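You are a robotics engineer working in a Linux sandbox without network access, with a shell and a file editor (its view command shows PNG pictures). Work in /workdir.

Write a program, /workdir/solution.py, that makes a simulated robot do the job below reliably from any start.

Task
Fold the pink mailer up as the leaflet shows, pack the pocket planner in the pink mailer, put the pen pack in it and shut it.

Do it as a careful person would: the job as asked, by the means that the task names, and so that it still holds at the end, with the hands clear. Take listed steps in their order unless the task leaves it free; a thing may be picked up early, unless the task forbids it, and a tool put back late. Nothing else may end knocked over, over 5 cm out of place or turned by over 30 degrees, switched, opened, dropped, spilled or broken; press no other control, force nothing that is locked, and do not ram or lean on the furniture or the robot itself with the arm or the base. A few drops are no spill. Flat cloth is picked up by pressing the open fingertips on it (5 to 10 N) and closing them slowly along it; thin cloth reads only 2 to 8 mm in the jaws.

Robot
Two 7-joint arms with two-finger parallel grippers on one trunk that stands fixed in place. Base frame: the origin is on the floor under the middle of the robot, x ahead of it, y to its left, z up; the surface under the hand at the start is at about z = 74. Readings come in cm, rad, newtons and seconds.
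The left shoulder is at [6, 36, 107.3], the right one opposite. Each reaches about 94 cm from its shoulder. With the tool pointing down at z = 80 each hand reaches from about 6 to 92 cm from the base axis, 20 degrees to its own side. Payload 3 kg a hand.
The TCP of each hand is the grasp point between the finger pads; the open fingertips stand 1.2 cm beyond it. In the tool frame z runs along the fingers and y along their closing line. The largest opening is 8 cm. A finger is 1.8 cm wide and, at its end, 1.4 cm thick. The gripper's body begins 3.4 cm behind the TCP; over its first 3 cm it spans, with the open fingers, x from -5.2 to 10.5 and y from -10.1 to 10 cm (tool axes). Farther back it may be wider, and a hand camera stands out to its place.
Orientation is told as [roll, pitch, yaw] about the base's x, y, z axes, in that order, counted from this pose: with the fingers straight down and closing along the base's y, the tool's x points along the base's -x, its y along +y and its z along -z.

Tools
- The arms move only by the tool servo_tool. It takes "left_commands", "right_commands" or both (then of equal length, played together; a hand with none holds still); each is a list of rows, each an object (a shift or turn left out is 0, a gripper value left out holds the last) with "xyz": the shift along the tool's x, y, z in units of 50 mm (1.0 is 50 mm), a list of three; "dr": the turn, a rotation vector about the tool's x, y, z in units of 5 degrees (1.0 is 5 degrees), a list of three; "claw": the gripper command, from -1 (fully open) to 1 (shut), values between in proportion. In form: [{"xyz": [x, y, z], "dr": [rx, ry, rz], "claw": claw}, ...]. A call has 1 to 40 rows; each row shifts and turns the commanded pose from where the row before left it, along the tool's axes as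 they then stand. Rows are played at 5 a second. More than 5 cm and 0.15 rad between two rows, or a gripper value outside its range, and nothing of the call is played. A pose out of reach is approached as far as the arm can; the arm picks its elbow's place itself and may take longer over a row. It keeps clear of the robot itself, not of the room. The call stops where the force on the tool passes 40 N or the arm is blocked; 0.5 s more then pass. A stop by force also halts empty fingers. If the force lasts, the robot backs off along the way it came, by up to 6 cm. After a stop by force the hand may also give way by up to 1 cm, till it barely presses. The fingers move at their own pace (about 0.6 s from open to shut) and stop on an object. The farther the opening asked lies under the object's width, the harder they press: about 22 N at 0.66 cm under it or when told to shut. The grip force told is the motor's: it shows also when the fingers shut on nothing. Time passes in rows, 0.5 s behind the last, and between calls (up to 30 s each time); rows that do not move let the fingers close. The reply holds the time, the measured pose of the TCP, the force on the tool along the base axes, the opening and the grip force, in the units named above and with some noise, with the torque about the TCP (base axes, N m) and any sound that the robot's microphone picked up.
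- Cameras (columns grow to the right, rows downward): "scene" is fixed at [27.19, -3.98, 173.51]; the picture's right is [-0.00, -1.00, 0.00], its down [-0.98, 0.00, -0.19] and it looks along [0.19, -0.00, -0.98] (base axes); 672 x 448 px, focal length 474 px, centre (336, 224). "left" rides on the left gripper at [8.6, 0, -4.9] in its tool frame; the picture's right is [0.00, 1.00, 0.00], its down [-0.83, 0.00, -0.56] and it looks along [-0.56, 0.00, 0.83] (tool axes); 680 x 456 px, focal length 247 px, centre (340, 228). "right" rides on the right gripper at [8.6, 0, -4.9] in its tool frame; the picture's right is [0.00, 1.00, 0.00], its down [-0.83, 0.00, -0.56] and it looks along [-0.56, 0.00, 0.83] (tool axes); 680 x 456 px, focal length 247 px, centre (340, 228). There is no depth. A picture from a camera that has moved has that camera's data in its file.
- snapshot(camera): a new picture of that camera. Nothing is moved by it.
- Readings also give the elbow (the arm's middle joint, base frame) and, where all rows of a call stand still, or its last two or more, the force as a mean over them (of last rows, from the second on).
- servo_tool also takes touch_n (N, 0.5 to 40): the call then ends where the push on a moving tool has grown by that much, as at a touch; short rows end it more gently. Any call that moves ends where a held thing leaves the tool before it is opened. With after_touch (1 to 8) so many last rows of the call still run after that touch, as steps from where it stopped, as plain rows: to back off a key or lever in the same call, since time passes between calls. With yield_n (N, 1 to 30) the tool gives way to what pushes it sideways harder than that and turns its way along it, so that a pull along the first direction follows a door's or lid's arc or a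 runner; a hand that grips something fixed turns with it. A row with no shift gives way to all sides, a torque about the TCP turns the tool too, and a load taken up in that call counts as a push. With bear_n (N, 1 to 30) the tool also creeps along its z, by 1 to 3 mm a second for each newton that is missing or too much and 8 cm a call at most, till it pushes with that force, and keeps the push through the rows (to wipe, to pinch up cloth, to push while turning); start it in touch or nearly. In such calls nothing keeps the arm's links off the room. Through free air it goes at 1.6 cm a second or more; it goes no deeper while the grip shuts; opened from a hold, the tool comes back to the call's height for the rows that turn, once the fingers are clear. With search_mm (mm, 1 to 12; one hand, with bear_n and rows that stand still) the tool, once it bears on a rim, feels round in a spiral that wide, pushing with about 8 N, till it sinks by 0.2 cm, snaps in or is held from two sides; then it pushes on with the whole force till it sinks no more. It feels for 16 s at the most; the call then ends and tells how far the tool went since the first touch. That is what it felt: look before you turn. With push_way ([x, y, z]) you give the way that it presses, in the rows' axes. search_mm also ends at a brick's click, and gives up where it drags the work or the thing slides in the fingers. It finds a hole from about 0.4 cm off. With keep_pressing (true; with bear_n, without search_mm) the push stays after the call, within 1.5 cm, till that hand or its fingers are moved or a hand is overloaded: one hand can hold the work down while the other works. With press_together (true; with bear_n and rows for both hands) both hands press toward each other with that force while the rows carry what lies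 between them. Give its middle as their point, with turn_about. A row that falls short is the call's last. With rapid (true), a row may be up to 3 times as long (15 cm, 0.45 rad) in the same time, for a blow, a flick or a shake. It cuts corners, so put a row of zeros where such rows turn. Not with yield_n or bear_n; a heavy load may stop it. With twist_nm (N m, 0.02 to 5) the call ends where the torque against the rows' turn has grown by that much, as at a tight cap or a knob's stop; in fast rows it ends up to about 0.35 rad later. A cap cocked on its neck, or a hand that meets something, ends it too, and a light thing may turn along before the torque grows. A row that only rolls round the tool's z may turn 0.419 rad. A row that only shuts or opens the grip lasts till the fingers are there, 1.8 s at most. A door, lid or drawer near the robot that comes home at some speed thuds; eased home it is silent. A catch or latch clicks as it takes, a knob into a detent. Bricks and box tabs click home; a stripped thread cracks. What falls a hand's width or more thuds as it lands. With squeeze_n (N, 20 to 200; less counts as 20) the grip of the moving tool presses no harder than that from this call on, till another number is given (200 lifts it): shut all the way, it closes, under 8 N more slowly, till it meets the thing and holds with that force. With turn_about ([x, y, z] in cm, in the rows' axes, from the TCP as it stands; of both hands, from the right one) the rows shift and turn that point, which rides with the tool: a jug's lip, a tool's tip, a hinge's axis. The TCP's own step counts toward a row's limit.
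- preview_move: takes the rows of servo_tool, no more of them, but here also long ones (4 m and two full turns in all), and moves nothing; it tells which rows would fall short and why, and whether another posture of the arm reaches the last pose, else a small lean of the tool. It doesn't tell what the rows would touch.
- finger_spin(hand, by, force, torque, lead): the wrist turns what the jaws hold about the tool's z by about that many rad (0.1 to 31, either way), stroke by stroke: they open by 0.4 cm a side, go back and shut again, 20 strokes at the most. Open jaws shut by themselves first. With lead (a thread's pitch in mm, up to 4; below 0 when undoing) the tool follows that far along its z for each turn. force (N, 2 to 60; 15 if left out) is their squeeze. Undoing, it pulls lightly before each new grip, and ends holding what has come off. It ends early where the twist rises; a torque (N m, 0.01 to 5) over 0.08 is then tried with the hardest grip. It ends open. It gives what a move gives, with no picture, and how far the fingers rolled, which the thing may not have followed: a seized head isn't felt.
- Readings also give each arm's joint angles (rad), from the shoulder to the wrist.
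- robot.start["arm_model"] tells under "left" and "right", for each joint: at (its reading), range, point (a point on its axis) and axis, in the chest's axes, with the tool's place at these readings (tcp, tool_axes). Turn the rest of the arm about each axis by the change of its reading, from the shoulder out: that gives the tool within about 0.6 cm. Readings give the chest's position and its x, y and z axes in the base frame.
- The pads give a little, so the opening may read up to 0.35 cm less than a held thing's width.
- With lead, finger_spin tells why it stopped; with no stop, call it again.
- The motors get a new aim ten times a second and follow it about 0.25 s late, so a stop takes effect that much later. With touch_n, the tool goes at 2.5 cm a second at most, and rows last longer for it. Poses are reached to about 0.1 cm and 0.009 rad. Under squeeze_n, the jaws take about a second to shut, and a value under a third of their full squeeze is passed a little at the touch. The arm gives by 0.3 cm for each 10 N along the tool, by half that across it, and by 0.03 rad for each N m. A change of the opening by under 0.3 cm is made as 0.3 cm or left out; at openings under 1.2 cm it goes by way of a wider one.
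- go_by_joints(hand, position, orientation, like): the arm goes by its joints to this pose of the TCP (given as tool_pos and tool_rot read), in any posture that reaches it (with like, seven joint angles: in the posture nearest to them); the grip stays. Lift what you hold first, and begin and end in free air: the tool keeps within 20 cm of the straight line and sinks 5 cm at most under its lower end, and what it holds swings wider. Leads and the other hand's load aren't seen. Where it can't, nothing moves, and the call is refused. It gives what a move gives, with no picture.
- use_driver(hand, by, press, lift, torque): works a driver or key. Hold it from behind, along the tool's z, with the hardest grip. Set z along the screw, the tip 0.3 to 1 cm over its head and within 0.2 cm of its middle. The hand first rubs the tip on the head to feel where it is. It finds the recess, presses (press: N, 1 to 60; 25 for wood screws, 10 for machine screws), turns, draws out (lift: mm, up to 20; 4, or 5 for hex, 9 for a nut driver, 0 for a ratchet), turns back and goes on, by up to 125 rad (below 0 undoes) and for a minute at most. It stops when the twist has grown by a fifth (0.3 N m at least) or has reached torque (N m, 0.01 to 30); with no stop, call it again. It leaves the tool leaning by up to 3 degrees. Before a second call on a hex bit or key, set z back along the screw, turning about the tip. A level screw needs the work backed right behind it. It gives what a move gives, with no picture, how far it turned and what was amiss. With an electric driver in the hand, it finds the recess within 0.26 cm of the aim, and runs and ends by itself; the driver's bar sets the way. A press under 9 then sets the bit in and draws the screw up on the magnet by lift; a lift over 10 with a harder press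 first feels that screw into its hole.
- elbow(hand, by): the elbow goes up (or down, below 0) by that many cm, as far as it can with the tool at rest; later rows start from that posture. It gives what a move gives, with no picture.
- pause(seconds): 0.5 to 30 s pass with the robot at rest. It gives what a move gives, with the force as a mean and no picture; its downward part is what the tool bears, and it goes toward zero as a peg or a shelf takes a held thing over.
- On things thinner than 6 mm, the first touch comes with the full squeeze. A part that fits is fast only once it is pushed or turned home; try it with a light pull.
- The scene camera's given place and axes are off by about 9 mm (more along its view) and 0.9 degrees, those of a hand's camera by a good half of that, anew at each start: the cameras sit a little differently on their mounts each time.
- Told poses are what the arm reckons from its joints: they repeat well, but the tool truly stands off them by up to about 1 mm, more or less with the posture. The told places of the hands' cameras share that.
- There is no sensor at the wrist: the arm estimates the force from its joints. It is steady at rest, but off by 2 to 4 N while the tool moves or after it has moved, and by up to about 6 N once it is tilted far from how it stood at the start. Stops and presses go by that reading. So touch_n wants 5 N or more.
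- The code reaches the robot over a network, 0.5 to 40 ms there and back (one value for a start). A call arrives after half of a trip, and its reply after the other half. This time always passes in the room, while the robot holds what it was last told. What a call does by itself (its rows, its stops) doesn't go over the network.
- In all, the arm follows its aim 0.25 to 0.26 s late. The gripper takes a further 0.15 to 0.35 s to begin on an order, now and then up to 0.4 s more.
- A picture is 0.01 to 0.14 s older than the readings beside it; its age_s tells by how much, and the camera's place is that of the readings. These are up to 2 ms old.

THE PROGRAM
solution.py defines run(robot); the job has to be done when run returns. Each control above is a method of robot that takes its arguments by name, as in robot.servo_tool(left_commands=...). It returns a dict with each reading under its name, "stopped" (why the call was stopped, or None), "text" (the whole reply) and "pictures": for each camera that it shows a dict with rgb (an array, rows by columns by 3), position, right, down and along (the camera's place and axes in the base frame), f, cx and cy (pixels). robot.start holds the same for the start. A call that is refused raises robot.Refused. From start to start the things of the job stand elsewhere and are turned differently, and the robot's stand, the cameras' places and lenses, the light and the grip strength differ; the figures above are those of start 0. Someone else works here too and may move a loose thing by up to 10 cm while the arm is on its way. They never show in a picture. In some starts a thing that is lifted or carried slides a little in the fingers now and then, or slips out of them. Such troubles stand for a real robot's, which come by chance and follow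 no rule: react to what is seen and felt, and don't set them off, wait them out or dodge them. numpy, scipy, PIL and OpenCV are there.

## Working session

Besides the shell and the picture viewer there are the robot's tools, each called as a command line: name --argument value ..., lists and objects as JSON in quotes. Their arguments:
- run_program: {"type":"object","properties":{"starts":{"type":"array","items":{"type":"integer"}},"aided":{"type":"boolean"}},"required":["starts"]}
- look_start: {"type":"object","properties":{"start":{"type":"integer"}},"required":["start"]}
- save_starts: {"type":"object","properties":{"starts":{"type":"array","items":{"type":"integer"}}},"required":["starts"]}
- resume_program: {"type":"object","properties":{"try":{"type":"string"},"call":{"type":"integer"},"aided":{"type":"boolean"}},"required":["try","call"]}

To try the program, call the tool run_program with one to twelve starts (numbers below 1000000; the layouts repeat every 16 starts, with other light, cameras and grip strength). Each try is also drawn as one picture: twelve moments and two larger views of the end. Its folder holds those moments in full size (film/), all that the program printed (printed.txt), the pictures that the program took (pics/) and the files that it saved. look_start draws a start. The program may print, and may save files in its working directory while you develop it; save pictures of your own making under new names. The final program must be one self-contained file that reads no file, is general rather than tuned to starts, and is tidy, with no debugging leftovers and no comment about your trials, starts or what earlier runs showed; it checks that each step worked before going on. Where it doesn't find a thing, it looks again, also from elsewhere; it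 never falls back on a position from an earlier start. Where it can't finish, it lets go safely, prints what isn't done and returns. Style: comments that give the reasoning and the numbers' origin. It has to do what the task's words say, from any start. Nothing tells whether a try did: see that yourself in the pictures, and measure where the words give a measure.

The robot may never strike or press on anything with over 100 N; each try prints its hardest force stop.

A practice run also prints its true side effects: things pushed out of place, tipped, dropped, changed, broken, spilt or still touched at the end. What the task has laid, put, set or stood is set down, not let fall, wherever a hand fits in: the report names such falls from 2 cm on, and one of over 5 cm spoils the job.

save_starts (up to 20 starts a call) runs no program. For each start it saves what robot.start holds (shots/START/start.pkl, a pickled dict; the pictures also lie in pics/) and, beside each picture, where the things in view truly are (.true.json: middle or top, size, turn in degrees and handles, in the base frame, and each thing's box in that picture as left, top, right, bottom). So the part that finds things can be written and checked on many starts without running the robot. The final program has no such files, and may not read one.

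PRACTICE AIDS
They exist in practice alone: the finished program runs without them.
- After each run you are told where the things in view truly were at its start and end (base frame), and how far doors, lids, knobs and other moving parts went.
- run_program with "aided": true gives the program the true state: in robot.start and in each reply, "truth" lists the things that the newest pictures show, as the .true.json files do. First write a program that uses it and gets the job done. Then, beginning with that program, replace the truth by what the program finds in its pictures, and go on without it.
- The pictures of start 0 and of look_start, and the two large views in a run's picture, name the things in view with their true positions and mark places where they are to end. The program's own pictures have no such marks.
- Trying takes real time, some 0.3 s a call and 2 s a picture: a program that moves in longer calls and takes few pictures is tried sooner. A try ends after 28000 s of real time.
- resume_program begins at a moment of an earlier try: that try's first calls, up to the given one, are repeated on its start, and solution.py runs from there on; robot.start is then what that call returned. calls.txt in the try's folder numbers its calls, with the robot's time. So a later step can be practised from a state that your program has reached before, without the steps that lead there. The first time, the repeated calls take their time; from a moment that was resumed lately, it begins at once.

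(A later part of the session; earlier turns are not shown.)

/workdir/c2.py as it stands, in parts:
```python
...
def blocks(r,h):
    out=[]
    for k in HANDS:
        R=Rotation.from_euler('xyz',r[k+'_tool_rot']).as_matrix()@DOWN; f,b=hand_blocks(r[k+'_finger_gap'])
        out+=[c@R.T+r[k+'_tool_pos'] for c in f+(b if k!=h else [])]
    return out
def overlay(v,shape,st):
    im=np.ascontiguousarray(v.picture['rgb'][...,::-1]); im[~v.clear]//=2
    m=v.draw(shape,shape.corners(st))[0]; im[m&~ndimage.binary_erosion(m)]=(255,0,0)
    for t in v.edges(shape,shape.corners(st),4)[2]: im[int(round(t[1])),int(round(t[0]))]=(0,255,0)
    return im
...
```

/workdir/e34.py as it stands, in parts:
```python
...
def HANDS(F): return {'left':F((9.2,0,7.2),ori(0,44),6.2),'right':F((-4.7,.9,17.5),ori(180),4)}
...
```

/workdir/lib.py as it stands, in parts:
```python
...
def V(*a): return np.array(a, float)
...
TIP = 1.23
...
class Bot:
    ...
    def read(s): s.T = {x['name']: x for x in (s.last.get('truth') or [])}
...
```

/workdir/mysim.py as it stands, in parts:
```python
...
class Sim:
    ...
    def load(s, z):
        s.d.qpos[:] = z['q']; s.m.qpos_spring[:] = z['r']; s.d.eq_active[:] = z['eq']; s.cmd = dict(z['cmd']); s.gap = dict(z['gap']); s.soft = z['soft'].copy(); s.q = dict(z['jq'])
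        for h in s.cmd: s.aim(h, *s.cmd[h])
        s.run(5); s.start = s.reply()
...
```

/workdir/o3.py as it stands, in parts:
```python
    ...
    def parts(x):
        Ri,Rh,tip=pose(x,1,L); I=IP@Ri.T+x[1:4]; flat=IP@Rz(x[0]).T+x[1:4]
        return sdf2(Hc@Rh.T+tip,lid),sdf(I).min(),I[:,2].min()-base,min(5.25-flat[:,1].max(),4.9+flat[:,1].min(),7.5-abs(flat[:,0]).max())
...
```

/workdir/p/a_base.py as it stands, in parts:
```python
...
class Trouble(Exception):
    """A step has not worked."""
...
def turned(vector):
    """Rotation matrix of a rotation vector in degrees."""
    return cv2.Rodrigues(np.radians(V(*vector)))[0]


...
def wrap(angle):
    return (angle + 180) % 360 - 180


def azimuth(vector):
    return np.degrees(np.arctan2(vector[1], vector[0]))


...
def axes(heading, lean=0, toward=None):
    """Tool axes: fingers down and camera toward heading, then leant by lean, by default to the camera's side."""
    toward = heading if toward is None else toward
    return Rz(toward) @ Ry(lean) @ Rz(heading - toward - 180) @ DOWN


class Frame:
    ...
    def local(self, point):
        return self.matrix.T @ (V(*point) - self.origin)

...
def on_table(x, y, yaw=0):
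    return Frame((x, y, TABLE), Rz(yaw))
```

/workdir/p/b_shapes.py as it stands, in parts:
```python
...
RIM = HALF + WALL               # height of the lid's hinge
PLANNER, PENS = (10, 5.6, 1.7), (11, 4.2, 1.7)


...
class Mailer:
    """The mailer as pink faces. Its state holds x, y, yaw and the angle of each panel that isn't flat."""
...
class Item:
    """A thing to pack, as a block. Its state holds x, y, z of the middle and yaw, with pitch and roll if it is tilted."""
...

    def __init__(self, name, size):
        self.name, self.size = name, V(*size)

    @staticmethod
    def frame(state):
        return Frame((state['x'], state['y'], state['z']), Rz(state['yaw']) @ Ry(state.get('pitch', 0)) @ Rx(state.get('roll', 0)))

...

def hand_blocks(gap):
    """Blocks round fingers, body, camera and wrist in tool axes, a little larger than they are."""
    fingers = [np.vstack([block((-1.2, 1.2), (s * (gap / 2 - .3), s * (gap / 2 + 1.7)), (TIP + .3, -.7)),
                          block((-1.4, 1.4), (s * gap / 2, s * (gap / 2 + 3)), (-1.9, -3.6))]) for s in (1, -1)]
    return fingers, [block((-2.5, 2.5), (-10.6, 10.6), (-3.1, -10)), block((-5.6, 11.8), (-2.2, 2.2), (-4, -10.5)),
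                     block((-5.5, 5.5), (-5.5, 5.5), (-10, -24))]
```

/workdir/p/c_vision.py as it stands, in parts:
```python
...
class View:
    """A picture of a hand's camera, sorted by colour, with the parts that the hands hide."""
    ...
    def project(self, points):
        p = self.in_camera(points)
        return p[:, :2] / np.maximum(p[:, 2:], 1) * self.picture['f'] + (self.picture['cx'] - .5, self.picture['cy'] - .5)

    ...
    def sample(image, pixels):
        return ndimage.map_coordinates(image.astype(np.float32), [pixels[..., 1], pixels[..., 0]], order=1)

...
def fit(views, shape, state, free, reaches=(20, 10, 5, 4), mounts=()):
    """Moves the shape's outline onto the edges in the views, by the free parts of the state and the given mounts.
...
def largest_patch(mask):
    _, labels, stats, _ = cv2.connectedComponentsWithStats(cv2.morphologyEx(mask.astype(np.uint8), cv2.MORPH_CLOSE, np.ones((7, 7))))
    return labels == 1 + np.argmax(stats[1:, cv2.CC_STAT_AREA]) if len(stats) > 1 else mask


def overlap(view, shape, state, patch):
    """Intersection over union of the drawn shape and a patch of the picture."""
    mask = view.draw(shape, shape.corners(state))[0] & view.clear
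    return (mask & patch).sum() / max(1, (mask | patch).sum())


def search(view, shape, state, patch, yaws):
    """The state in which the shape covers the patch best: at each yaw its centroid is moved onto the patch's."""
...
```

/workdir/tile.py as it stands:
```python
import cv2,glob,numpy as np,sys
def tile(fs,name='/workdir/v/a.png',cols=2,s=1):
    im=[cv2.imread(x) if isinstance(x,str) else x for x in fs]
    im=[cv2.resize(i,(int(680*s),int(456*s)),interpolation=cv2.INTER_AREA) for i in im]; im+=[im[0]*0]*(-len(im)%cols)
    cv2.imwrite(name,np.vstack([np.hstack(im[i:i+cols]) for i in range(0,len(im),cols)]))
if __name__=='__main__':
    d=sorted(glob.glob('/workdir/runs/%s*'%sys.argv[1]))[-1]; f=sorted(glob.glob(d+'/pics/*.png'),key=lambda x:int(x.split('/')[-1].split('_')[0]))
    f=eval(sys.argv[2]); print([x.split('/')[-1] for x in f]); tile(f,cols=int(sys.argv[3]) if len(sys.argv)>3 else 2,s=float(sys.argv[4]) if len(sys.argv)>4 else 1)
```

```bash
cd /workdir; for r in 038 067 073 074 077; do d=$(ls -d runs/$r*); echo "## $d"; cut -c1-170 $d/printed.txt | grep -E "NOTE|JOINTS|ELBOW" | head -12; done; cut -c1-200 runs/067*/printed.txt | tail -42; tail -3 runs/077*/calls.txt | cut -c1-200
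```

```text
## runs/038_start1
  NOTE 46 left hand out of reach, approached as far as the arm can: row 4 (row 4: the arm would meet the other arm; short by 0.8 cm and 0.0 rad)
## runs/067_start1
  NOTE 4 STOP stopped in row 7 (left hand): the held thing left the tool; the commanded pose is now the measured o
  NOTE 7 STOP stopped in row 6 (left hand): the held thing left the tool; the commanded pose is now the measured o
  NOTE 9 heard: click, click
  NOTE 38 STOP stopped in row 9 (right hand): the held thing left the tool; the commanded pose is now the measured 
  NOTE 39 heard: click, click
## runs/073_start1
  ELBOW 8 [ 26.29 -41.77 132.21]
  ELBOW 9 [ 26.29 -41.77 132.21]
## runs/074_start1
## runs/077_start1
near #1 L[7.8 0.0 2.6] F[-4 -1 1] g2.44 R[-4.9 -5.3 3.3] F[5 1 -1] g0.27 M[0.1 0.2 0.2] 0 t1 F=88 B=77 lf=91 rf=92 lb=94 rb=89 rO=89 rT=54 rI=105
press #2 L[7.8 -0.1 2.0] F[1 5 34] g2.44 R[-4.9 -5.3 3.2] F[5 0 -4] g0.27 M[0.0 0.1 0.2] 0 t0 F=90 B=78 lf=91 rf=92 lb=94 rb=89 rO=89 rT=56 rI=105
rock #3 L[7.8 -0.1 1.9] F[-2 1 28] g2.33 R[-5.0 -5.4 3.3] F[4 2 -4] g0.27 M[-0.1 0.1 0.2] 0 t1 F=89 B=80 lf=91 rf=91 lb=94 rb=89 rO=89 rT=68 rI=96
  NOTE 4 STOP stopped in row 7 (left hand): the held thing left the tool; the commanded pose is now the measured o
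rock #4 L[7.8 -0.2 1.8] F[-2 -0 3] g2.29 R[-5.0 -5.4 3.3] F[0 -1 -2] g0.27 M[-0.1 0.0 0.2] 0 t0 F=89 B=81 lf=91 rf=90 lb=94 rb=89 rO=89 rT=69 rI=96
rock #5 L[7.8 -0.2 1.7] F[0 -1 23] g2.29 R[-5.0 -5.4 3.3] F[0 1 -1] g0.27 M[-0.1 0.1 0.2] 0 t0 F=90 B=83 lf=91 rf=89 lb=94 rb=89 rO=89 rT=86 rI=78
unload #6 L[7.9 -0.1 2.1] F[-1 -0 -2] g2.27 R[-4.9 -5.4 3.3] F[2 1 0] g0.27 M[0.0 0.1 0.2] 0 t0 F=89 B=83 lf=91 rf=89 lb=94 rb=89 rO=89 rT=77 rI=87
  NOTE 7 STOP stopped in row 6 (left hand): the held thing left the tool; the commanded pose is now the measured o
pinch #7 L[8.5 -0.0 2.4] F[0 0 -1] g1.34 R[-4.8 -5.3 3.4] F[2 0 0] g0.27 M[0.1 0.1 0.3] 0 t1 F=88 B=82 lf=91 rf=90 lb=94 rb=90 rO=90 rT=69 rI=108
cycle #8 L[8.6 -0.1 1.7] F[2 5 28] g1.01 R[-4.8 -5.3 3.2] F[2 -0 -4] g0.27 M[0.1 0.2 0.2] 0 t0 F=89 B=82 lf=91 rf=90 lb=94 rb=90 rO=90 rT=79 rI=101
  NOTE 9 heard: click, click
pinch #9 L[8.5 0.0 2.6] F[2 1 -5] g0.92 R[-4.9 -5.4 3.5] F[-1 -1 1] g0.27 M[0.1 0.1 0.4] 0 t1 F=89 B=88 lf=91 rf=90 lb=94 rb=90 rO=90 rT=80 rI=100
cycle #10 L[8.4 -0.1 1.8] F[6 2 19] g0.94 R[-4.9 -5.3 3.3] F[-3 -1 -4] g0.27 M[0.0 0.1 0.2] 0 t0 F=90 B=88 lf=91 rf=90 lb=94 rb=90 rO=90 rT=81 rI=99
unload #11 L[8.5 -0.0 2.2] F[2 -0 -2] g0.92 R[-4.9 -5.4 3.5] F[-2 0 -0] g0.27 M[0.1 0.1 0.5] 0 t1 F=90 B=88 lf=91 rf=90 lb=94 rb=90 rO=90 rT=81 rI=99
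open #12 L[8.5 0.0 2.4] F[0 -0 -0] g2.33 R[-4.8 -5.4 3.3] F[0 0 -2] g0.27 M[0.1 0.1 0.3] 0 t0 F=90 B=88 lf=91 rf=90 lb=94 rb=90 rO=90 rT=80 rI=99
press #13 L[8.4 -0.1 1.6] F[1 0 18] g2.33 R[-4.8 -5.4 3.3] F[-1 -1 -4] g0.27 M[0.1 0.1 0.2] 0 t1 F=90 B=88 lf=91 rf=90 lb=94 rb=90 rO=90 rT=90 rI=91
rock #14 L[8.4 -0.1 1.6] F[3 1 19] g2.33 R[-4.8 -5.3 3.3] F[3 1 -3] g0.27 M[0.1 0.1 0.2] 0 t1 F=90 B=88 lf=91 rf=90 lb=94 rb=90 rO=90 rT=91 rI=89
unload #15 L[8.5 0.0 2.3] F[0 1 -1] g2.33 R[-4.8 -5.4 3.4] F[-0 0 -1] g0.27 M[0.0 0.1 0.3] 0 t1 F=90 B=88 lf=91 rf=90 lb=94 rb=89 rO=90 rT=91 rI=89
up #16 L[8.5 0.0 9.1] F[0 0 -1] g2.33 R[-4.8 -5.4 3.4] F[-0 -1 -1] g0.27 M[0.0 0.1 0.3] 0 t1 F=90 B=88 lf=91 rf=90 lb=94 rb=89 rO=90 rT=91 rI=89
handed #24 L[5.0 -5.4 3.4] F[-0 -0 -1] g0.27 R[-17.3 -4.9 14.8] F[0 0 -1] g2.48 M[0.0 0.1 0.2] 0 t0 F=90 B=88 lf=91 rf=90 lb=94 rb=90 rO=90 rT=91 rI=89
rolled #28 L[5.9 -5.4 4.2] F[-0 1 -4] g0.27 R[-23.8 0.3 11.1] F[0 -1 -2] g0.00 M[0.3 0.1 2.3] 0 t14 F=90 B=88 lf=91 rf=90 lb=94 rb=90 rO=90 rT=91 rI=89
under #29 L[5.9 -5.5 4.2] F[0 1 -2] g0.27 R[-20.5 0.3 3.9] F[-0 -1 -1] g0.00 M[0.3 -0.0 2.3] 0 t14 F=90 B=88 lf=91 rf=90 lb=94 rb=90 rO=90 rT=91 rI=89
raised #30 L[5.0 -5.4 3.4] F[1 1 -2] g0.27 R[-10.4 -0.1 10.4] F[-0 1 0] g0.00 M[0.0 0.1 0.2] 0 t0 F=89 B=88 lf=91 rf=90 lb=94 rb=90 lO=85 rO=90 rT=91 rI=89
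level #31 L[5.0 -5.4 3.4] F[-1 0 -2] g0.27 R[-8.8 -0.1 6.7] F[1 0 2] g6.95 M[0.0 0.1 0.2] 0 t1 F=89 B=88 lf=91 rf=90 lb=94 rb=90 lO=89 rO=90 rT=91 rI=89
30 #33 L[5.0 -5.4 3.4] F[-0 -0 -1] g0.27 R[-7.6 0.0 4.4] F[-1 1 1] g6.34 M[0.0 0.1 0.2] 0 t0 F=89 B=88 lf=91 rf=90 lb=94 rb=90 lO=90 rO=90 rT=91 rI=89
60 #34 L[5.0 -5.4 3.4] F[-2 -1 -2] g0.27 R[-7.9 -0.0 3.2] F[1 1 1] g3.59 M[0.0 0.0 0.2] 0 t0 F=89 B=88 lf=91 rf=90 lb=93 rb=90 lO=90 rO=90 rT=91 rI=89
near #35 L[5.0 -5.4 3.4] F[-1 -1 -1] g0.27 R[-7.9 0.0 2.7] F[1 -0 2] g2.33 M[0.0 0.0 0.2] 0 t1 F=89 B=88 lf=91 rf=90 lb=92 rb=90 lO=90 rO=90 rT=91 rI=89
press #36 L[5.0 -5.4 3.4] F[0 -2 -4] g0.27 R[-7.7 -0.1 1.7] F[-1 3 16] g2.54 M[0.0 0.0 0.2] 0 t0 F=90 B=88 lf=90 rf=90 lb=91 rb=90 lO=90 rO=90 rT=91 rI=89
unload #37 L[5.0 -5.4 3.5] F[-0 -0 0] g0.27 R[-7.9 -0.0 2.1] F[0 1 -4] g2.44 M[0.0 0.0 0.4] 0 t1 F=90 B=88 lf=89 rf=90 lb=89 rb=90 lO=89 rO=90 rT=91 rI=89
  NOTE 38 STOP stopped in row 9 (right hand): the held thing left the tool; the commanded pose is now the measured 
pinch #38 L[4.9 -5.4 3.4] F[-2 -0 -2] g0.27 R[-8.7 -0.0 2.5] F[1 1 -2] g0.92 M[-0.1 0.0 0.4] 0 t1 F=89 B=88 lf=90 rf=90 lb=90 rb=89 lO=90 rO=90 rT=91 rI=89
  NOTE 39 heard: click, click
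cycle #39 L[4.9 -5.4 3.4] F[-2 -0 -5] g0.27 R[-8.6 -0.0 2.0] F[-4 7 29] g0.92 M[0.0 0.1 0.2] 0 t0 F=90 B=89 lf=90 rf=90 lb=90 rb=90 lO=90 rO=90 rT=91 rI=89
unload #40 L[5.0 -5.4 3.5] F[1 1 -1] g0.27 R[-8.5 0.0 2.3] F[-3 0 -1] g0.92 M[0.1 0.1 0.4] 0 t0 F=90 B=89 lf=90 rf=90 lb=90 rb=90 lO=90 rO=90 rT=91 rI=89
open #41 L[5.0 -5.4 3.5] F[-0 0 -2] g0.27 R[-8.5 0.0 2.3] F[-1 1 1] g2.31 M[0.0 0.0 0.3] 0 t0 F=90 B=89 lf=90 rf=90 lb=90 rb=90 lO=90 rO=90 rT=91 rI=89
press #42 L[5.0 -5.4 3.4] F[0 -0 -5] g0.27 R[-8.4 -0.0 1.5] F[-2 1 12] g2.31 M[0.0 0.0 0.2] 0 t0 F=90 B=89 lf=90 rf=90 lb=90 rb=90 lO=90 rO=90 rT=91 rI=89
unload #43 L[4.9 -5.4 3.5] F[-1 -0 -2] g0.27 R[-8.5 0.1 2.3] F[-1 1 -1] g2.31 M[0.0 0.0 0.3] 0 t0 F=90 B=89 lf=90 rf=90 lb=90 rb=90 lO=90 rO=90 rT=91 rI=89
up #44 L[4.9 -5.4 3.4] F[-1 0 -3] g0.27 R[-8.5 0.0 9.0] F[-0 1 -2] g2.31 M[0.0 0.0 0.3] 0 t0 F=90 B=89 lf=90 rf=90 lb=90 rb=90 lO=90 rO=90 rT=91 rI=89
end #47 L[4.9 -5.4 3.4] F[-1 0 -2] g0.27 R[-16.0 -0.0 14.1] F[0 0 0] g2.31 M[0.0 0.0 0.3] 0 t0 F=90 B=89 rf=90 rb=90 lO=90 lT=88 rO=90 rT=91 rI=89 lW=-4
259 594.0 s snapshot
260 614.5 s pause
261 614.6 s snapshot
```

```bash
cd /workdir; ls runs/074*/pics | grep png | tail -8; python - <<'E'
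import sys,glob; sys.path.insert(0,'/workdir')
from tile import tile
f=sorted(glob.glob('/workdir/runs/074*/pics/*.png'),key=lambda x:int(x.split('/')[-1].split('_')[0]))
tile(f[-4:]+[f'/workdir/shots/{i}/pics/000_right.png' for i in (3,12)],cols=2)
E
```

```text
244_right.png
248_right.png
261_right.png
265_right.png
277_right.png
292_right.png
302_right.png
305_left.png
```

View /workdir/v/a.png

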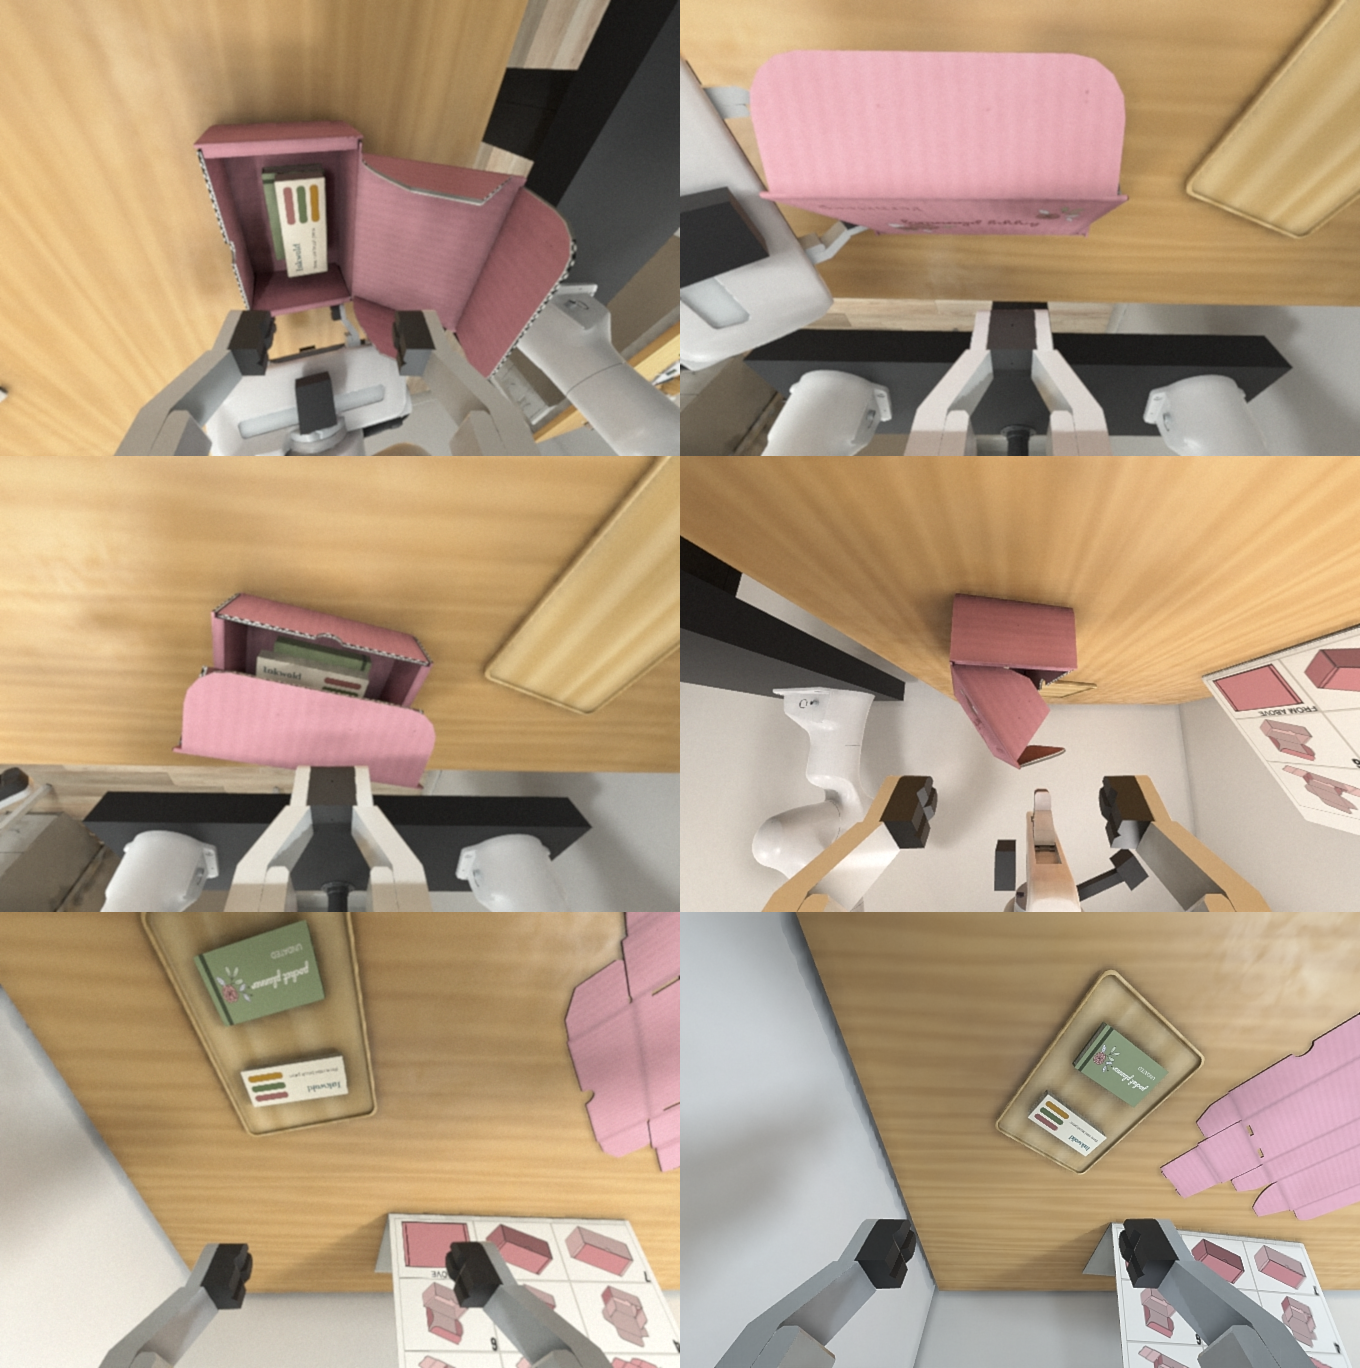

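```bash
cd /workdir; cat > c3.py <<'E'
exec(open('c2.py').read().split("if __name__")[0])
def find_item(view,item):
    other=(view.shares['other']>.5)&view.clear
    count,labels,stats,centres=cv2.connectedComponentsWithStats(cv2.morphologyEx(other.astype(np.uint8),cv2.MORPH_OPEN,np.ones((3,3))))
    best=(0,None)
    for i in np.flatnonzero(stats[:,cv2.CC_STAT_AREA]>150)[1:]:
        patch=ndimage.binary_fill_holes(labels==i)
        if (view.shares['green'][patch].mean()>.4)!=(item.name=='planner'): continue
        st=search(view,item,{'z':75.2},patch,range(0,180,15)); sc=overlap(view,item,st,patch)
        if sc>best[0]: best=(sc,st)
    return best
for i in range(16):
    s=pickle.load(open(f'shots/{i}/start.pkl','rb'))
    T={t['name']:t for t in json.load(open(f'shots/{i}/pics/000_scene.true.json'))['things']+json.load(open(f'shots/{i}/pics/000_right.true.json'))['things']}
    v=View(s['pictures']['right'],np.zeros(6),blocks(s,'right')); out=[]
    im=None
    for n,it in (('pocket planner',Item('planner',PLANNER)),('pen pack',Item('pens',PENS))):
        t0=time.time(); sc,st=find_item(v,it); t=T[n]
        if st is None: out.append('none'); continue
        st,q=fit([v],it,st,('x','y','yaw'),(8,5,4))
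        out.append('%s %.2f %.2f %.1fs'%(V(st['x']-t['centre'][0],st['y']-t['centre'][1],(st['yaw']-t['yaw']+90)%180-90),sc,q,time.time()-t0))
        o=overlay(v,it,st); im=o if im is None else np.where((o!=v.picture['rgb'][...,::-1]).any(2)[...,None],o,im)
        c=v.project(V(t['centre'])).astype(int)[0]
    print(i,*out); 
    im=np.hstack([np.pad(a,((150,150),(150,150),(0,0)))[c[1]+50:c[1]+250,c[0]+50:c[0]+250] for a in (im,np.dstack([(v.shares[k]*255).astype(np.uint8) for k in ('other','green','pink')]))]); ims.append(im)
cv2.imwrite('v/a.png',np.vstack([np.hstack(ims[i:i+4]) for i in range(0,16,4)]))
E
python c3.py
```

```text
0 none [-0.17  0.17 -0.11] 0.87 1.00 0.2s
1 [-0.06 -0.34 -0.83] 0.94 0.91 0.1s [ 0.19 -0.63 -0.15] 0.87 0.73 0.2s
2 [ 0.25 -0.25 -0.09] 0.98 1.00 0.1s [ 0.17 -0.29  0.06] 0.89 0.93 0.2s
3 [0.63 0.02 0.01] 0.97 1.00 0.1s [ 0.89  0.29 -0.02] 0.86 0.87 0.2s
4 [ 0.32 -0.07  0.06] 0.89 0.83 0.1s [ 0.59 -0.05 -0.9 ] 0.94 0.74 0.3s
5 [-0.06 -0.3   1.12] 0.92 1.00 0.2s [ 0.27 -0.29  1.16] 0.88 0.89 0.3s
6 [-0.16  0.04 -0.04] 0.88 1.00 0.2s [ 0.63  0.33 -0.18] 0.91 0.74 0.4s
7 [-0.1  -0.64 -0.99] 0.89 1.00 0.1s [-0.06 -0.95 -0.35] 0.90 0.98 0.1s
8 [-0.33 -0.67 -0.97] 0.97 1.00 0.1s [-0.22 -0.8  -0.63] 0.96 0.78 0.2s
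9 [-0.75  0.09  0.01] 0.90 0.67 0.1s [-0.54  0.19 -0.94] 0.89 0.56 0.3s
10 [ 0.15  0.24 -0.75] 0.96 0.96 0.1s [0.3  0.37 0.34] 0.87 0.67 0.2s
11 [ 0.29  0.2  -0.12] 0.98 1.00 0.1s [ 0.35 -0.02  0.1 ] 0.87 0.92 0.2s
12 [-0.09 -0.04 -0.25] 0.95 0.98 0.1s [ 0.06 -0.09  0.3 ] 0.85 0.93 0.3s
13 [-0.26 -0.39  0.86] 0.91 1.00 0.1s [-0.07 -0.4   0.73] 0.88 0.86 0.3s
14 [ 0.24 -0.59 -0.1 ] 0.97 1.00 0.1s [ 0.66 -0.22 -0.39] 0.89 0.89 0.2s
15 [0.1  0.67 0.05] 0.90 0.75 0.1s [ 0.94  1.32 -0.3 ] 0.76 0.78 0.2s
```

View /workdir/v/a.png

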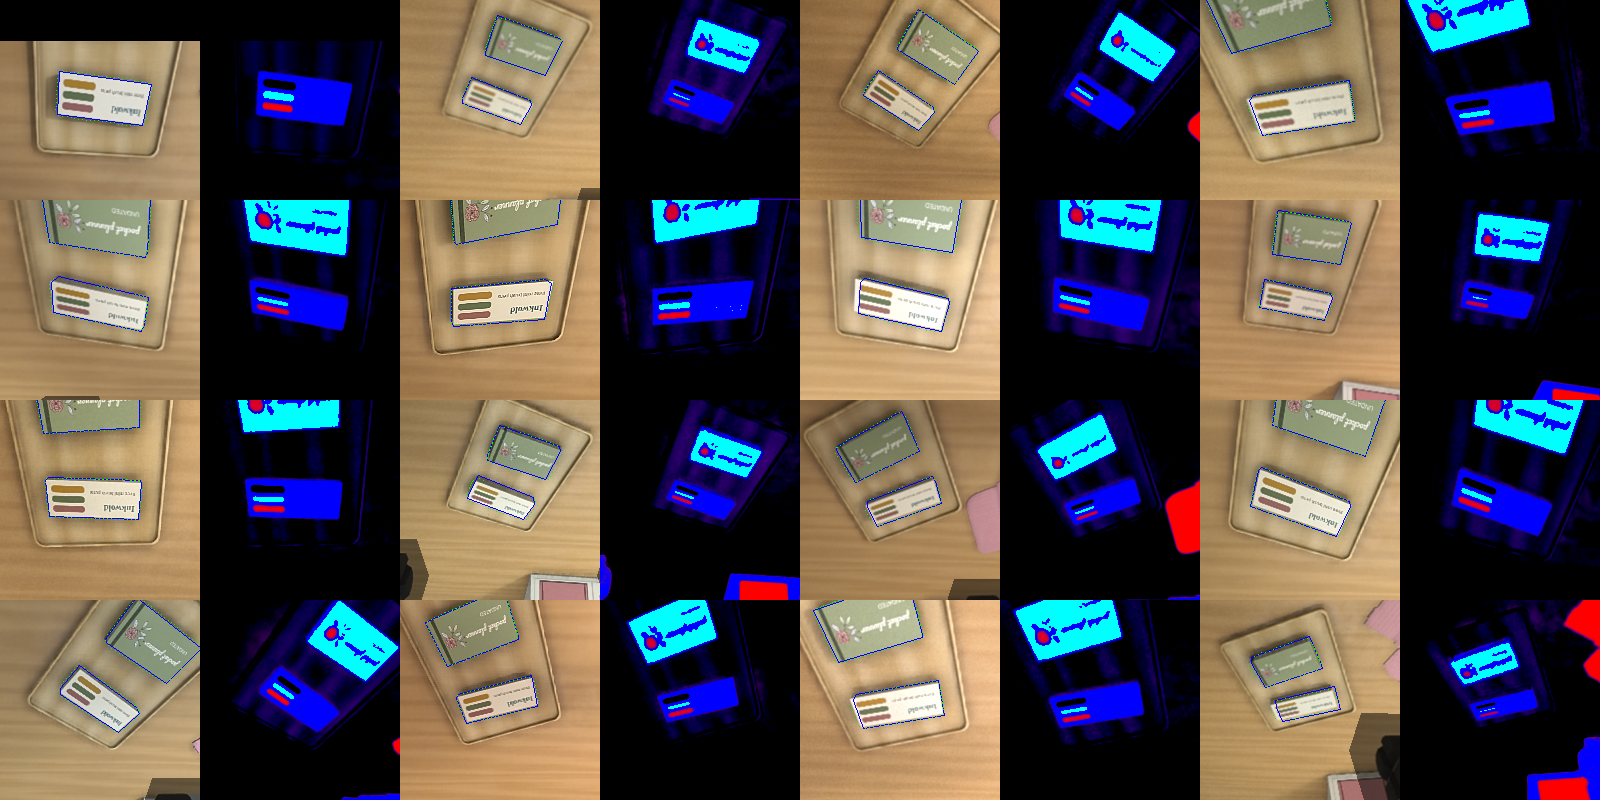

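```bash
cd /workdir; cat > p/d_arms.py <<'E'


# ---------------------------------------------------------------- moving

OWN = {'left': 1, 'right': -1}          # the side that is a hand's own, of the robot and of the mailer
OTHER = {'left': 'right', 'right': 'left'}
ELBOW_OUT = {'left': 58, 'right': -38}  # y of an elbow that is kept out of the other arm's way
ELBOW_LIMIT = -39                       # the room's wall is close on the right: that elbow stays about as far in as its shoulder


def from_shoulder(hand, place):
    return azimuth(place - V(6, 36 * OWN[hand], 0))


def easy_heading(hand, place):
    """The camera's heading at which the last joint is in the middle of its range (a fit to the arm's model)."""
    return 180 - 50 * OWN[hand] + 1.3 * from_shoulder(hand, place)


def twist(hand, waypoint):
    return abs(wrap(azimuth(waypoint[1][:, 0]) - easy_heading(hand, waypoint[0])))


def rotation_vector(matrix):
    return Rotation.from_matrix(matrix).as_rotvec(degrees=True)


class Arms:
    """Takes the hands through waypoints and keeps the newest reading."""

    def __init__(self, robot):
        self.robot, self.reading, self.model = robot, robot.start, robot.start['arm_model']
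        self.aim = {hand: self.pose(hand) for hand in HANDS}
        self.clicks = 0

    def call(self, tool, **arguments):
        try:
            self.reading = self.reading | getattr(self.robot, tool)(**arguments)
        except self.robot.Refused as refusal:
            raise Trouble(f'{tool} was refused: {refusal}') from None
        self.clicks += self.reading['text'].count('click')

    def pose(self, hand):
        return V(*self.reading[hand + '_tool_pos']), Rotation.from_euler('xyz', self.reading[hand + '_tool_rot']).as_matrix() @ DOWN

    def tip(self, hand, spot=(0, 0, 0)):
        place, tool = self.pose(hand)
        return place + tool @ (V(*spot) + V(0, 0, TIP))

    def gap(self, hand):
        return self.reading[hand + '_finger_gap']

    def load(self, hand):
        return self.reading[hand + '_wrist_force'][2]

    def pause(self, seconds):
        self.call('pause', seconds=seconds)

    def go(self, ways, step=4., turn=7.4, hold=0, loose=False, **options):
        """Straight through the waypoints, in rows of at most step and turn, and hold more rows at rest.

        Two hands keep pace with each other. A stop is trouble, unless the move is loose."""
        poses, rows = {hand: self.aim[hand] for hand in ways}, []
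        for goals in zip(*ways.values()):
            legs = {hand: (place - poses[hand][0], rotation_vector(poses[hand][1].T @ tool), gap)
                    for hand, (place, tool, gap) in zip(ways, goals)}
            count = int(np.ceil(max(1, *(max(np.linalg.norm(shift) / step, np.linalg.norm(spin) / turn) - 1e-6
                                         for shift, spin, _ in legs.values()))))
            for _ in range(count):
                row = {}
                for hand, (shift, spin, gap) in legs.items():
                    place, tool = poses[hand]
                    row[hand] = {'xyz': list(tool.T @ shift / count / 5), 'dr': list(spin / count / 5)}
                    if gap is not None:
                        row[hand]['claw'] = float(1 - gap / 4)
                    poses[hand] = place + shift / count, tool @ turned(spin / count)
                rows.append((row, dict(poses)))
        rows += [({hand: {} for hand in ways}, poses)] * hold
        for first in range(0, len(rows), 40):
            part = rows[first:first + 40]
            self.call('servo_tool', **{hand + '_commands': [row[hand] for row, _ in part] for hand in ways}, **options)
            self.aim.update(part[-1][1])
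            if self.reading['stopped'] or 'out of reach' in self.reading['text']:
                self.aim.update({hand: self.pose(hand) for hand in ways})
                if not loose:
                    raise Trouble(self.reading['stopped'] or 'a pose is out of reach')
                break

    def move(self, hand, *way, **options):
        self.go({hand: way}, **options)

    def shifted(self, hand, up=0, back=0, gap=None):
        """Waypoint above the present one, or behind it along the fingers."""
        place, tool = self.aim[hand]
        return place + V(0, 0, up) - back * tool[:, 2], tool, gap

    def forward(self, hand, joints):
        """TCP, tool axes and elbow at these joint angles."""
        arm, matrix, shift = self.model[hand], V(*self.reading['chest axes']).T, V(*self.reading['chest position'])
        turns = Rotation.from_rotvec(V(*arm['axis']) * (joints - arm['at'])[:, None]).as_matrix()
        points = []
        for turn, point in zip(turns, V(*arm['point'])):
            points.append(shift + matrix @ point)
            shift, matrix = points[-1] - matrix @ turn @ point, matrix @ turn
        return shift + matrix @ arm['tcp'], matrix @ V(*arm['tool_axes']).T, points[3]

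    def posture(self, hand, place, tool, out=False, near=None):
        """Joint angles for a pose, away from their limits: with the elbow upright or out, or close to near."""
        low, high = V(*self.model[hand]['range']).T

        def misfit(joints):
            at, matrix, elbow = self.forward(hand, joints)
            wish = .5 * (joints - near) if near is not None else .04 * (elbow[1] - ELBOW_OUT[hand]) if out else .3 * joints[2]
            return np.r_[2 * (at - place), rotation_vector(matrix @ tool.T), wish, ((2 * joints - low - high) / (high - low)) ** 9,
                         .3 * max(0, ELBOW_LIMIT - elbow[1]), .05 * joints[[0, 2, 4]]]

        # The search starts from an arm that points at the wrist, with the last joint in each third of its range.
        facing = -np.radians(from_shoulder(hand, place - 20 * tool[:, 2]))
        swing = out * {'left': 1.2, 'right': .5}[hand]
        seeds = [near] if near is not None else [V(facing - swing, .5, swing, 1.9, 0, 1, last) for last in (-2.5, -.8, .9)]
        fits = [least_squares(misfit, np.clip(seed, low + .1, high - .1), bounds=(low + .05, high - .05), max_nfev=40, ftol=1e-4)
                for seed in seeds]
        return min(fits, key=lambda result: result.cost).x

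    def by_joints(self, hand, place, tool, joints):
        """Goes into a posture. Where the joints' way would bow over 3.5 cm off the straight line, it is split."""
        start, middle = self.aim[hand][0], (V(*self.reading[hand + '_joint angles']) + joints) / 2
        at, matrix, _ = self.forward(hand, middle)
        line, bow = place - start, at - (start + place) / 2
        bow -= line * (bow @ line) / (line @ line + 25)
        if np.linalg.norm(bow) > 3.5:
            self.by_joints(hand, at - bow, matrix, self.posture(hand, at - bow, matrix, near=middle))
            return self.by_joints(hand, place, tool, joints)
        self.call('go_by_joints', hand=hand, position=list(place), like=list(joints),
                  orientation=list(Rotation.from_matrix(tool @ DOWN).as_euler('xyz')))
        self.aim[hand] = self.pose(hand) if self.reading['stopped'] else (place, tool)
        if self.reading['stopped']:
            raise Trouble(self.reading['stopped'])

    def travel(self, hand, waypoint, out=False):
        """Through free air into a chosen posture, since rows alone let the joints drift into their limits."""
        place, tool, gap = waypoint
        self.by_joints(hand, place, tool, self.posture(hand, place, tool, out))
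        if gap is not None and abs(gap - self.gap(hand)) > .2:
            self.move(hand, waypoint)

    def elbow_out(self, hand):
        height = self.forward(hand, self.posture(hand, *self.aim[hand], out=True))[2][2]
        self.call('elbow', hand=hand, by=float(height - self.reading[hand + '_elbow'][2]))
E
cat > p/e_worker.py <<'E'


# ---------------------------------------------------------------- looking

MAILER = Mailer()
MIDDLE = V(0, 4.5, 0)                   # of the flat blank, which lies within 23 cm of this point
CAMERA = V(8.6, 0, -4.9 - TIP)          # from between the fingertips
GAZE = 24                               # between the fingers and the middle of what the camera sees beside them
WORLD = on_table(0, 0)


def watch(frame, target, heading, tilt, distance):
    """Waypoint for a look at target, from this heading and tilt off the vertical."""
    return frame(target, axes(heading, tilt - GAZE), 8, CAMERA + distance * V(-sin(GAZE), 0, cos(GAZE)))


class Worker(Arms):
    """The arms, with what is known of the cameras, the mailer and the place to work at."""

    def __init__(self, robot):
        super().__init__(robot)
        self.mounts = {hand: np.zeros(6) for hand in HANDS}
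        self.state, self.site = {}, None
        self.holder = None              # the hand that grips the front wall

    @property
    def box(self):
        return on_table(self.state['x'], self.state['y'], self.state['yaw'])

    def side(self, hand):
        """The mailer's frame, mirrored so that x points to the hand's side."""
        return self.box.side(OWN[hand])

    def angle(self, panel):
        return self.state.get(panel, 0)

    def view(self, hand):
        self.call('snapshot', camera=hand)
        blocks = []
        for each in HANDS:
            (place, tool), (fingers, body) = self.pose(each), hand_blocks(self.gap(each))
            blocks += [corners @ tool.T + place for corners in (fingers if each == hand else fingers + body)]
        return View(self.reading['pictures'][hand], self.mounts[hand], blocks)

    def park(self, hand):
        """Up and out to the hand's own side, where it hides nothing."""
        self.travel(hand, WORLD((45, 8 + 38 * OWN[hand], 30), axes(180), 8))

    def lookouts(self, hand):
        """Places to see the mailer from. The raised lid is seen from the side and front, so that the leaflet's pink
        drawings aren't behind it."""
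        if self.angle('back') < 45:
            middle = self.box.point(MIDDLE) - WORLD.origin
            return [watch(WORLD, middle, easy_heading(hand, middle) + turn, tilt, 34) for turn, tilt in ((0, 24), (50, 35), (-50, 35))]
        return [watch(self.side(hand), (0, 2, 8), heading, tilt, 36) for heading, tilt in ((-20, 56), (10, 45), (-40, 50))]

    def look(self, *hands, panels=()):
        """Finds the mailer and the angles of these panels again, from one lookout of each hand after another."""
        views = []
        for number in range(3):
            for hand in hands:
                self.travel(hand, self.lookouts(hand)[number], out=True)
            views += [self.view(hand) for hand in hands]
            if self.recognise(views, panels):
                return
        raise Trouble('the mailer is not to be seen as it should be')

    def recognise(self, views, panels=()):
        state, agreement = fit(views, MAILER, self.state, ('x', 'y', 'yaw', *panels))
        if agreement > .7:
            self.state = state
        return agreement > .7

    def confirm(self, *hands):
        """A last look from where the hands are, as the mailer may have been moved while they came."""
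        before = self.box
        if not self.recognise([self.view(hand) for hand in hands]) or np.linalg.norm(before.local(self.box.point(MIDDLE)) - MIDDLE) > 1:
            raise Trouble('the mailer has moved')

    def find_blank(self):
        """Looks straight down on the table before the robot, then on its parts. Returns the view that shows the blank."""
        for spot in ((55, 10, 0), (55, 25, 0), (50, -2, 0), (65, 12, 0)):
            self.travel('left', watch(WORLD, spot, 180, 8, 40))
            view = self.view('left')
            patch = largest_patch((view.shares['pink'] > .5) & view.clear)
            if patch.sum() > 5000:
                state = fit([view], MAILER, search(view, MAILER, self.state, patch, range(0, 360, 10)), ('x', 'y', 'yaw'))[0]
                if overlap(view, MAILER, state, patch) > .85:
                    self.state = state
                    return view
        raise Trouble('the mailer is not to be found')

    def calibrate(self, hand):
        """The blank, seen from three sides, tells how the camera sits on its mount: as told, it is up to 1.3 cm off."""
        views = []
        for waypoint in self.lookouts(hand):
            self.travel(hand, waypoint)
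            views.append(self.view(hand))
        self.park(hand)
        state, agreement = fit(views, MAILER, self.state, ('x', 'y', 'yaw'), (20, 10, 5, 4, 4), [self.mounts[hand]])
        if agreement < .85:
            self.mounts[hand][:] = 0
            raise Trouble('the views of the blank disagree')
        self.state = state

    def find_item(self, item):
        """Looks over the table to the right of the mailer, then round about."""
        for spot in ((56, -28, 0), (48, -18, 0), (66, -18, 0), (48, -36, 0), (66, -36, 0)):
            self.travel('right', watch(WORLD, spot, 210, 15, 34))
            state = spot_item(self.view('right'), item, TABLE + .4)
            if state:
                return state
        raise Trouble(f'the {item.name} is not to be found')
E
cat >> p/c_vision.py <<'E'


def spot_item(view, item, ground):
    """The state of an item that lies flat at this height, if the view has a patch of its size and colour."""
    other = cv2.morphologyEx(((view.shares['other'] > .5) & view.clear).astype(np.uint8), cv2.MORPH_OPEN, np.ones((3, 3)))
    found = []
    for outline in cv2.findContours(other, cv2.RETR_EXTERNAL, cv2.CHAIN_APPROX_SIMPLE)[0]:
        if cv2.contourArea(outline) > 300:
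            patch = cv2.fillConvexPoly(np.zeros_like(other), cv2.convexHull(outline), 1) > 0
            if (view.shares['green'][patch].mean() > .4) == item.green:
                state = search(view, item, {'z': ground + item.size[2] / 2}, patch, range(0, 180, 15))
                found.append((overlap(view, item, state, patch), state, patch))
    score, state, patch = max(found, key=lambda entry: entry[0], default=(0, None, None))
    if score < .7:
        return None
    view.shares['other'][ndimage.binary_erosion(patch, iterations=2)] = 1   # so that its print makes no edges
    state, agreement = fit([view], item, state, ('x', 'y', 'yaw'), (8, 5, 4))
    return state if agreement > .6 else None


def free_depth(view):
    """How far from the robot the table is bare before the leaflet, over the width that the work takes."""
    xs, ys = np.meshgrid(np.arange(55, 100.), np.arange(-5, 40.))
    pixels = view.project(np.stack([xs.ravel(), ys.ravel(), np.full(xs.size, TABLE)], 1))
    taken = (view.sample(view.shares['other'] * view.clear, pixels) > .5).reshape(xs.shape)
    return xs[ndimage.binary_opening(taken, np.ones((3, 2)))].min(initial=100)
E
python - <<'E'
import re
s=open('/workdir/p/b_shapes.py').read()
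s=s.replace("PLANNER, PENS = (10, 5.6, 1.7), (11, 4.2, 1.7)\n","")
s=s.replace("""    def __init__(self, name, size):
        self.name, self.size = name, V(*size)
""","""    def __init__(self, name, size, green):
        self.name, self.size, self.green = name, V(*size), green
""")
s=s.replace("""def hand_blocks(gap):""","""PLANNER = Item('pocket planner', (10, 5.6, 1.7), green=True)
PENS = Item('pen pack', (11, 4.2, 1.7), green=False)


def hand_blocks(gap):""")
open('/workdir/p/b_shapes.py','w').write(s)
E
```

```text
(no output)
```

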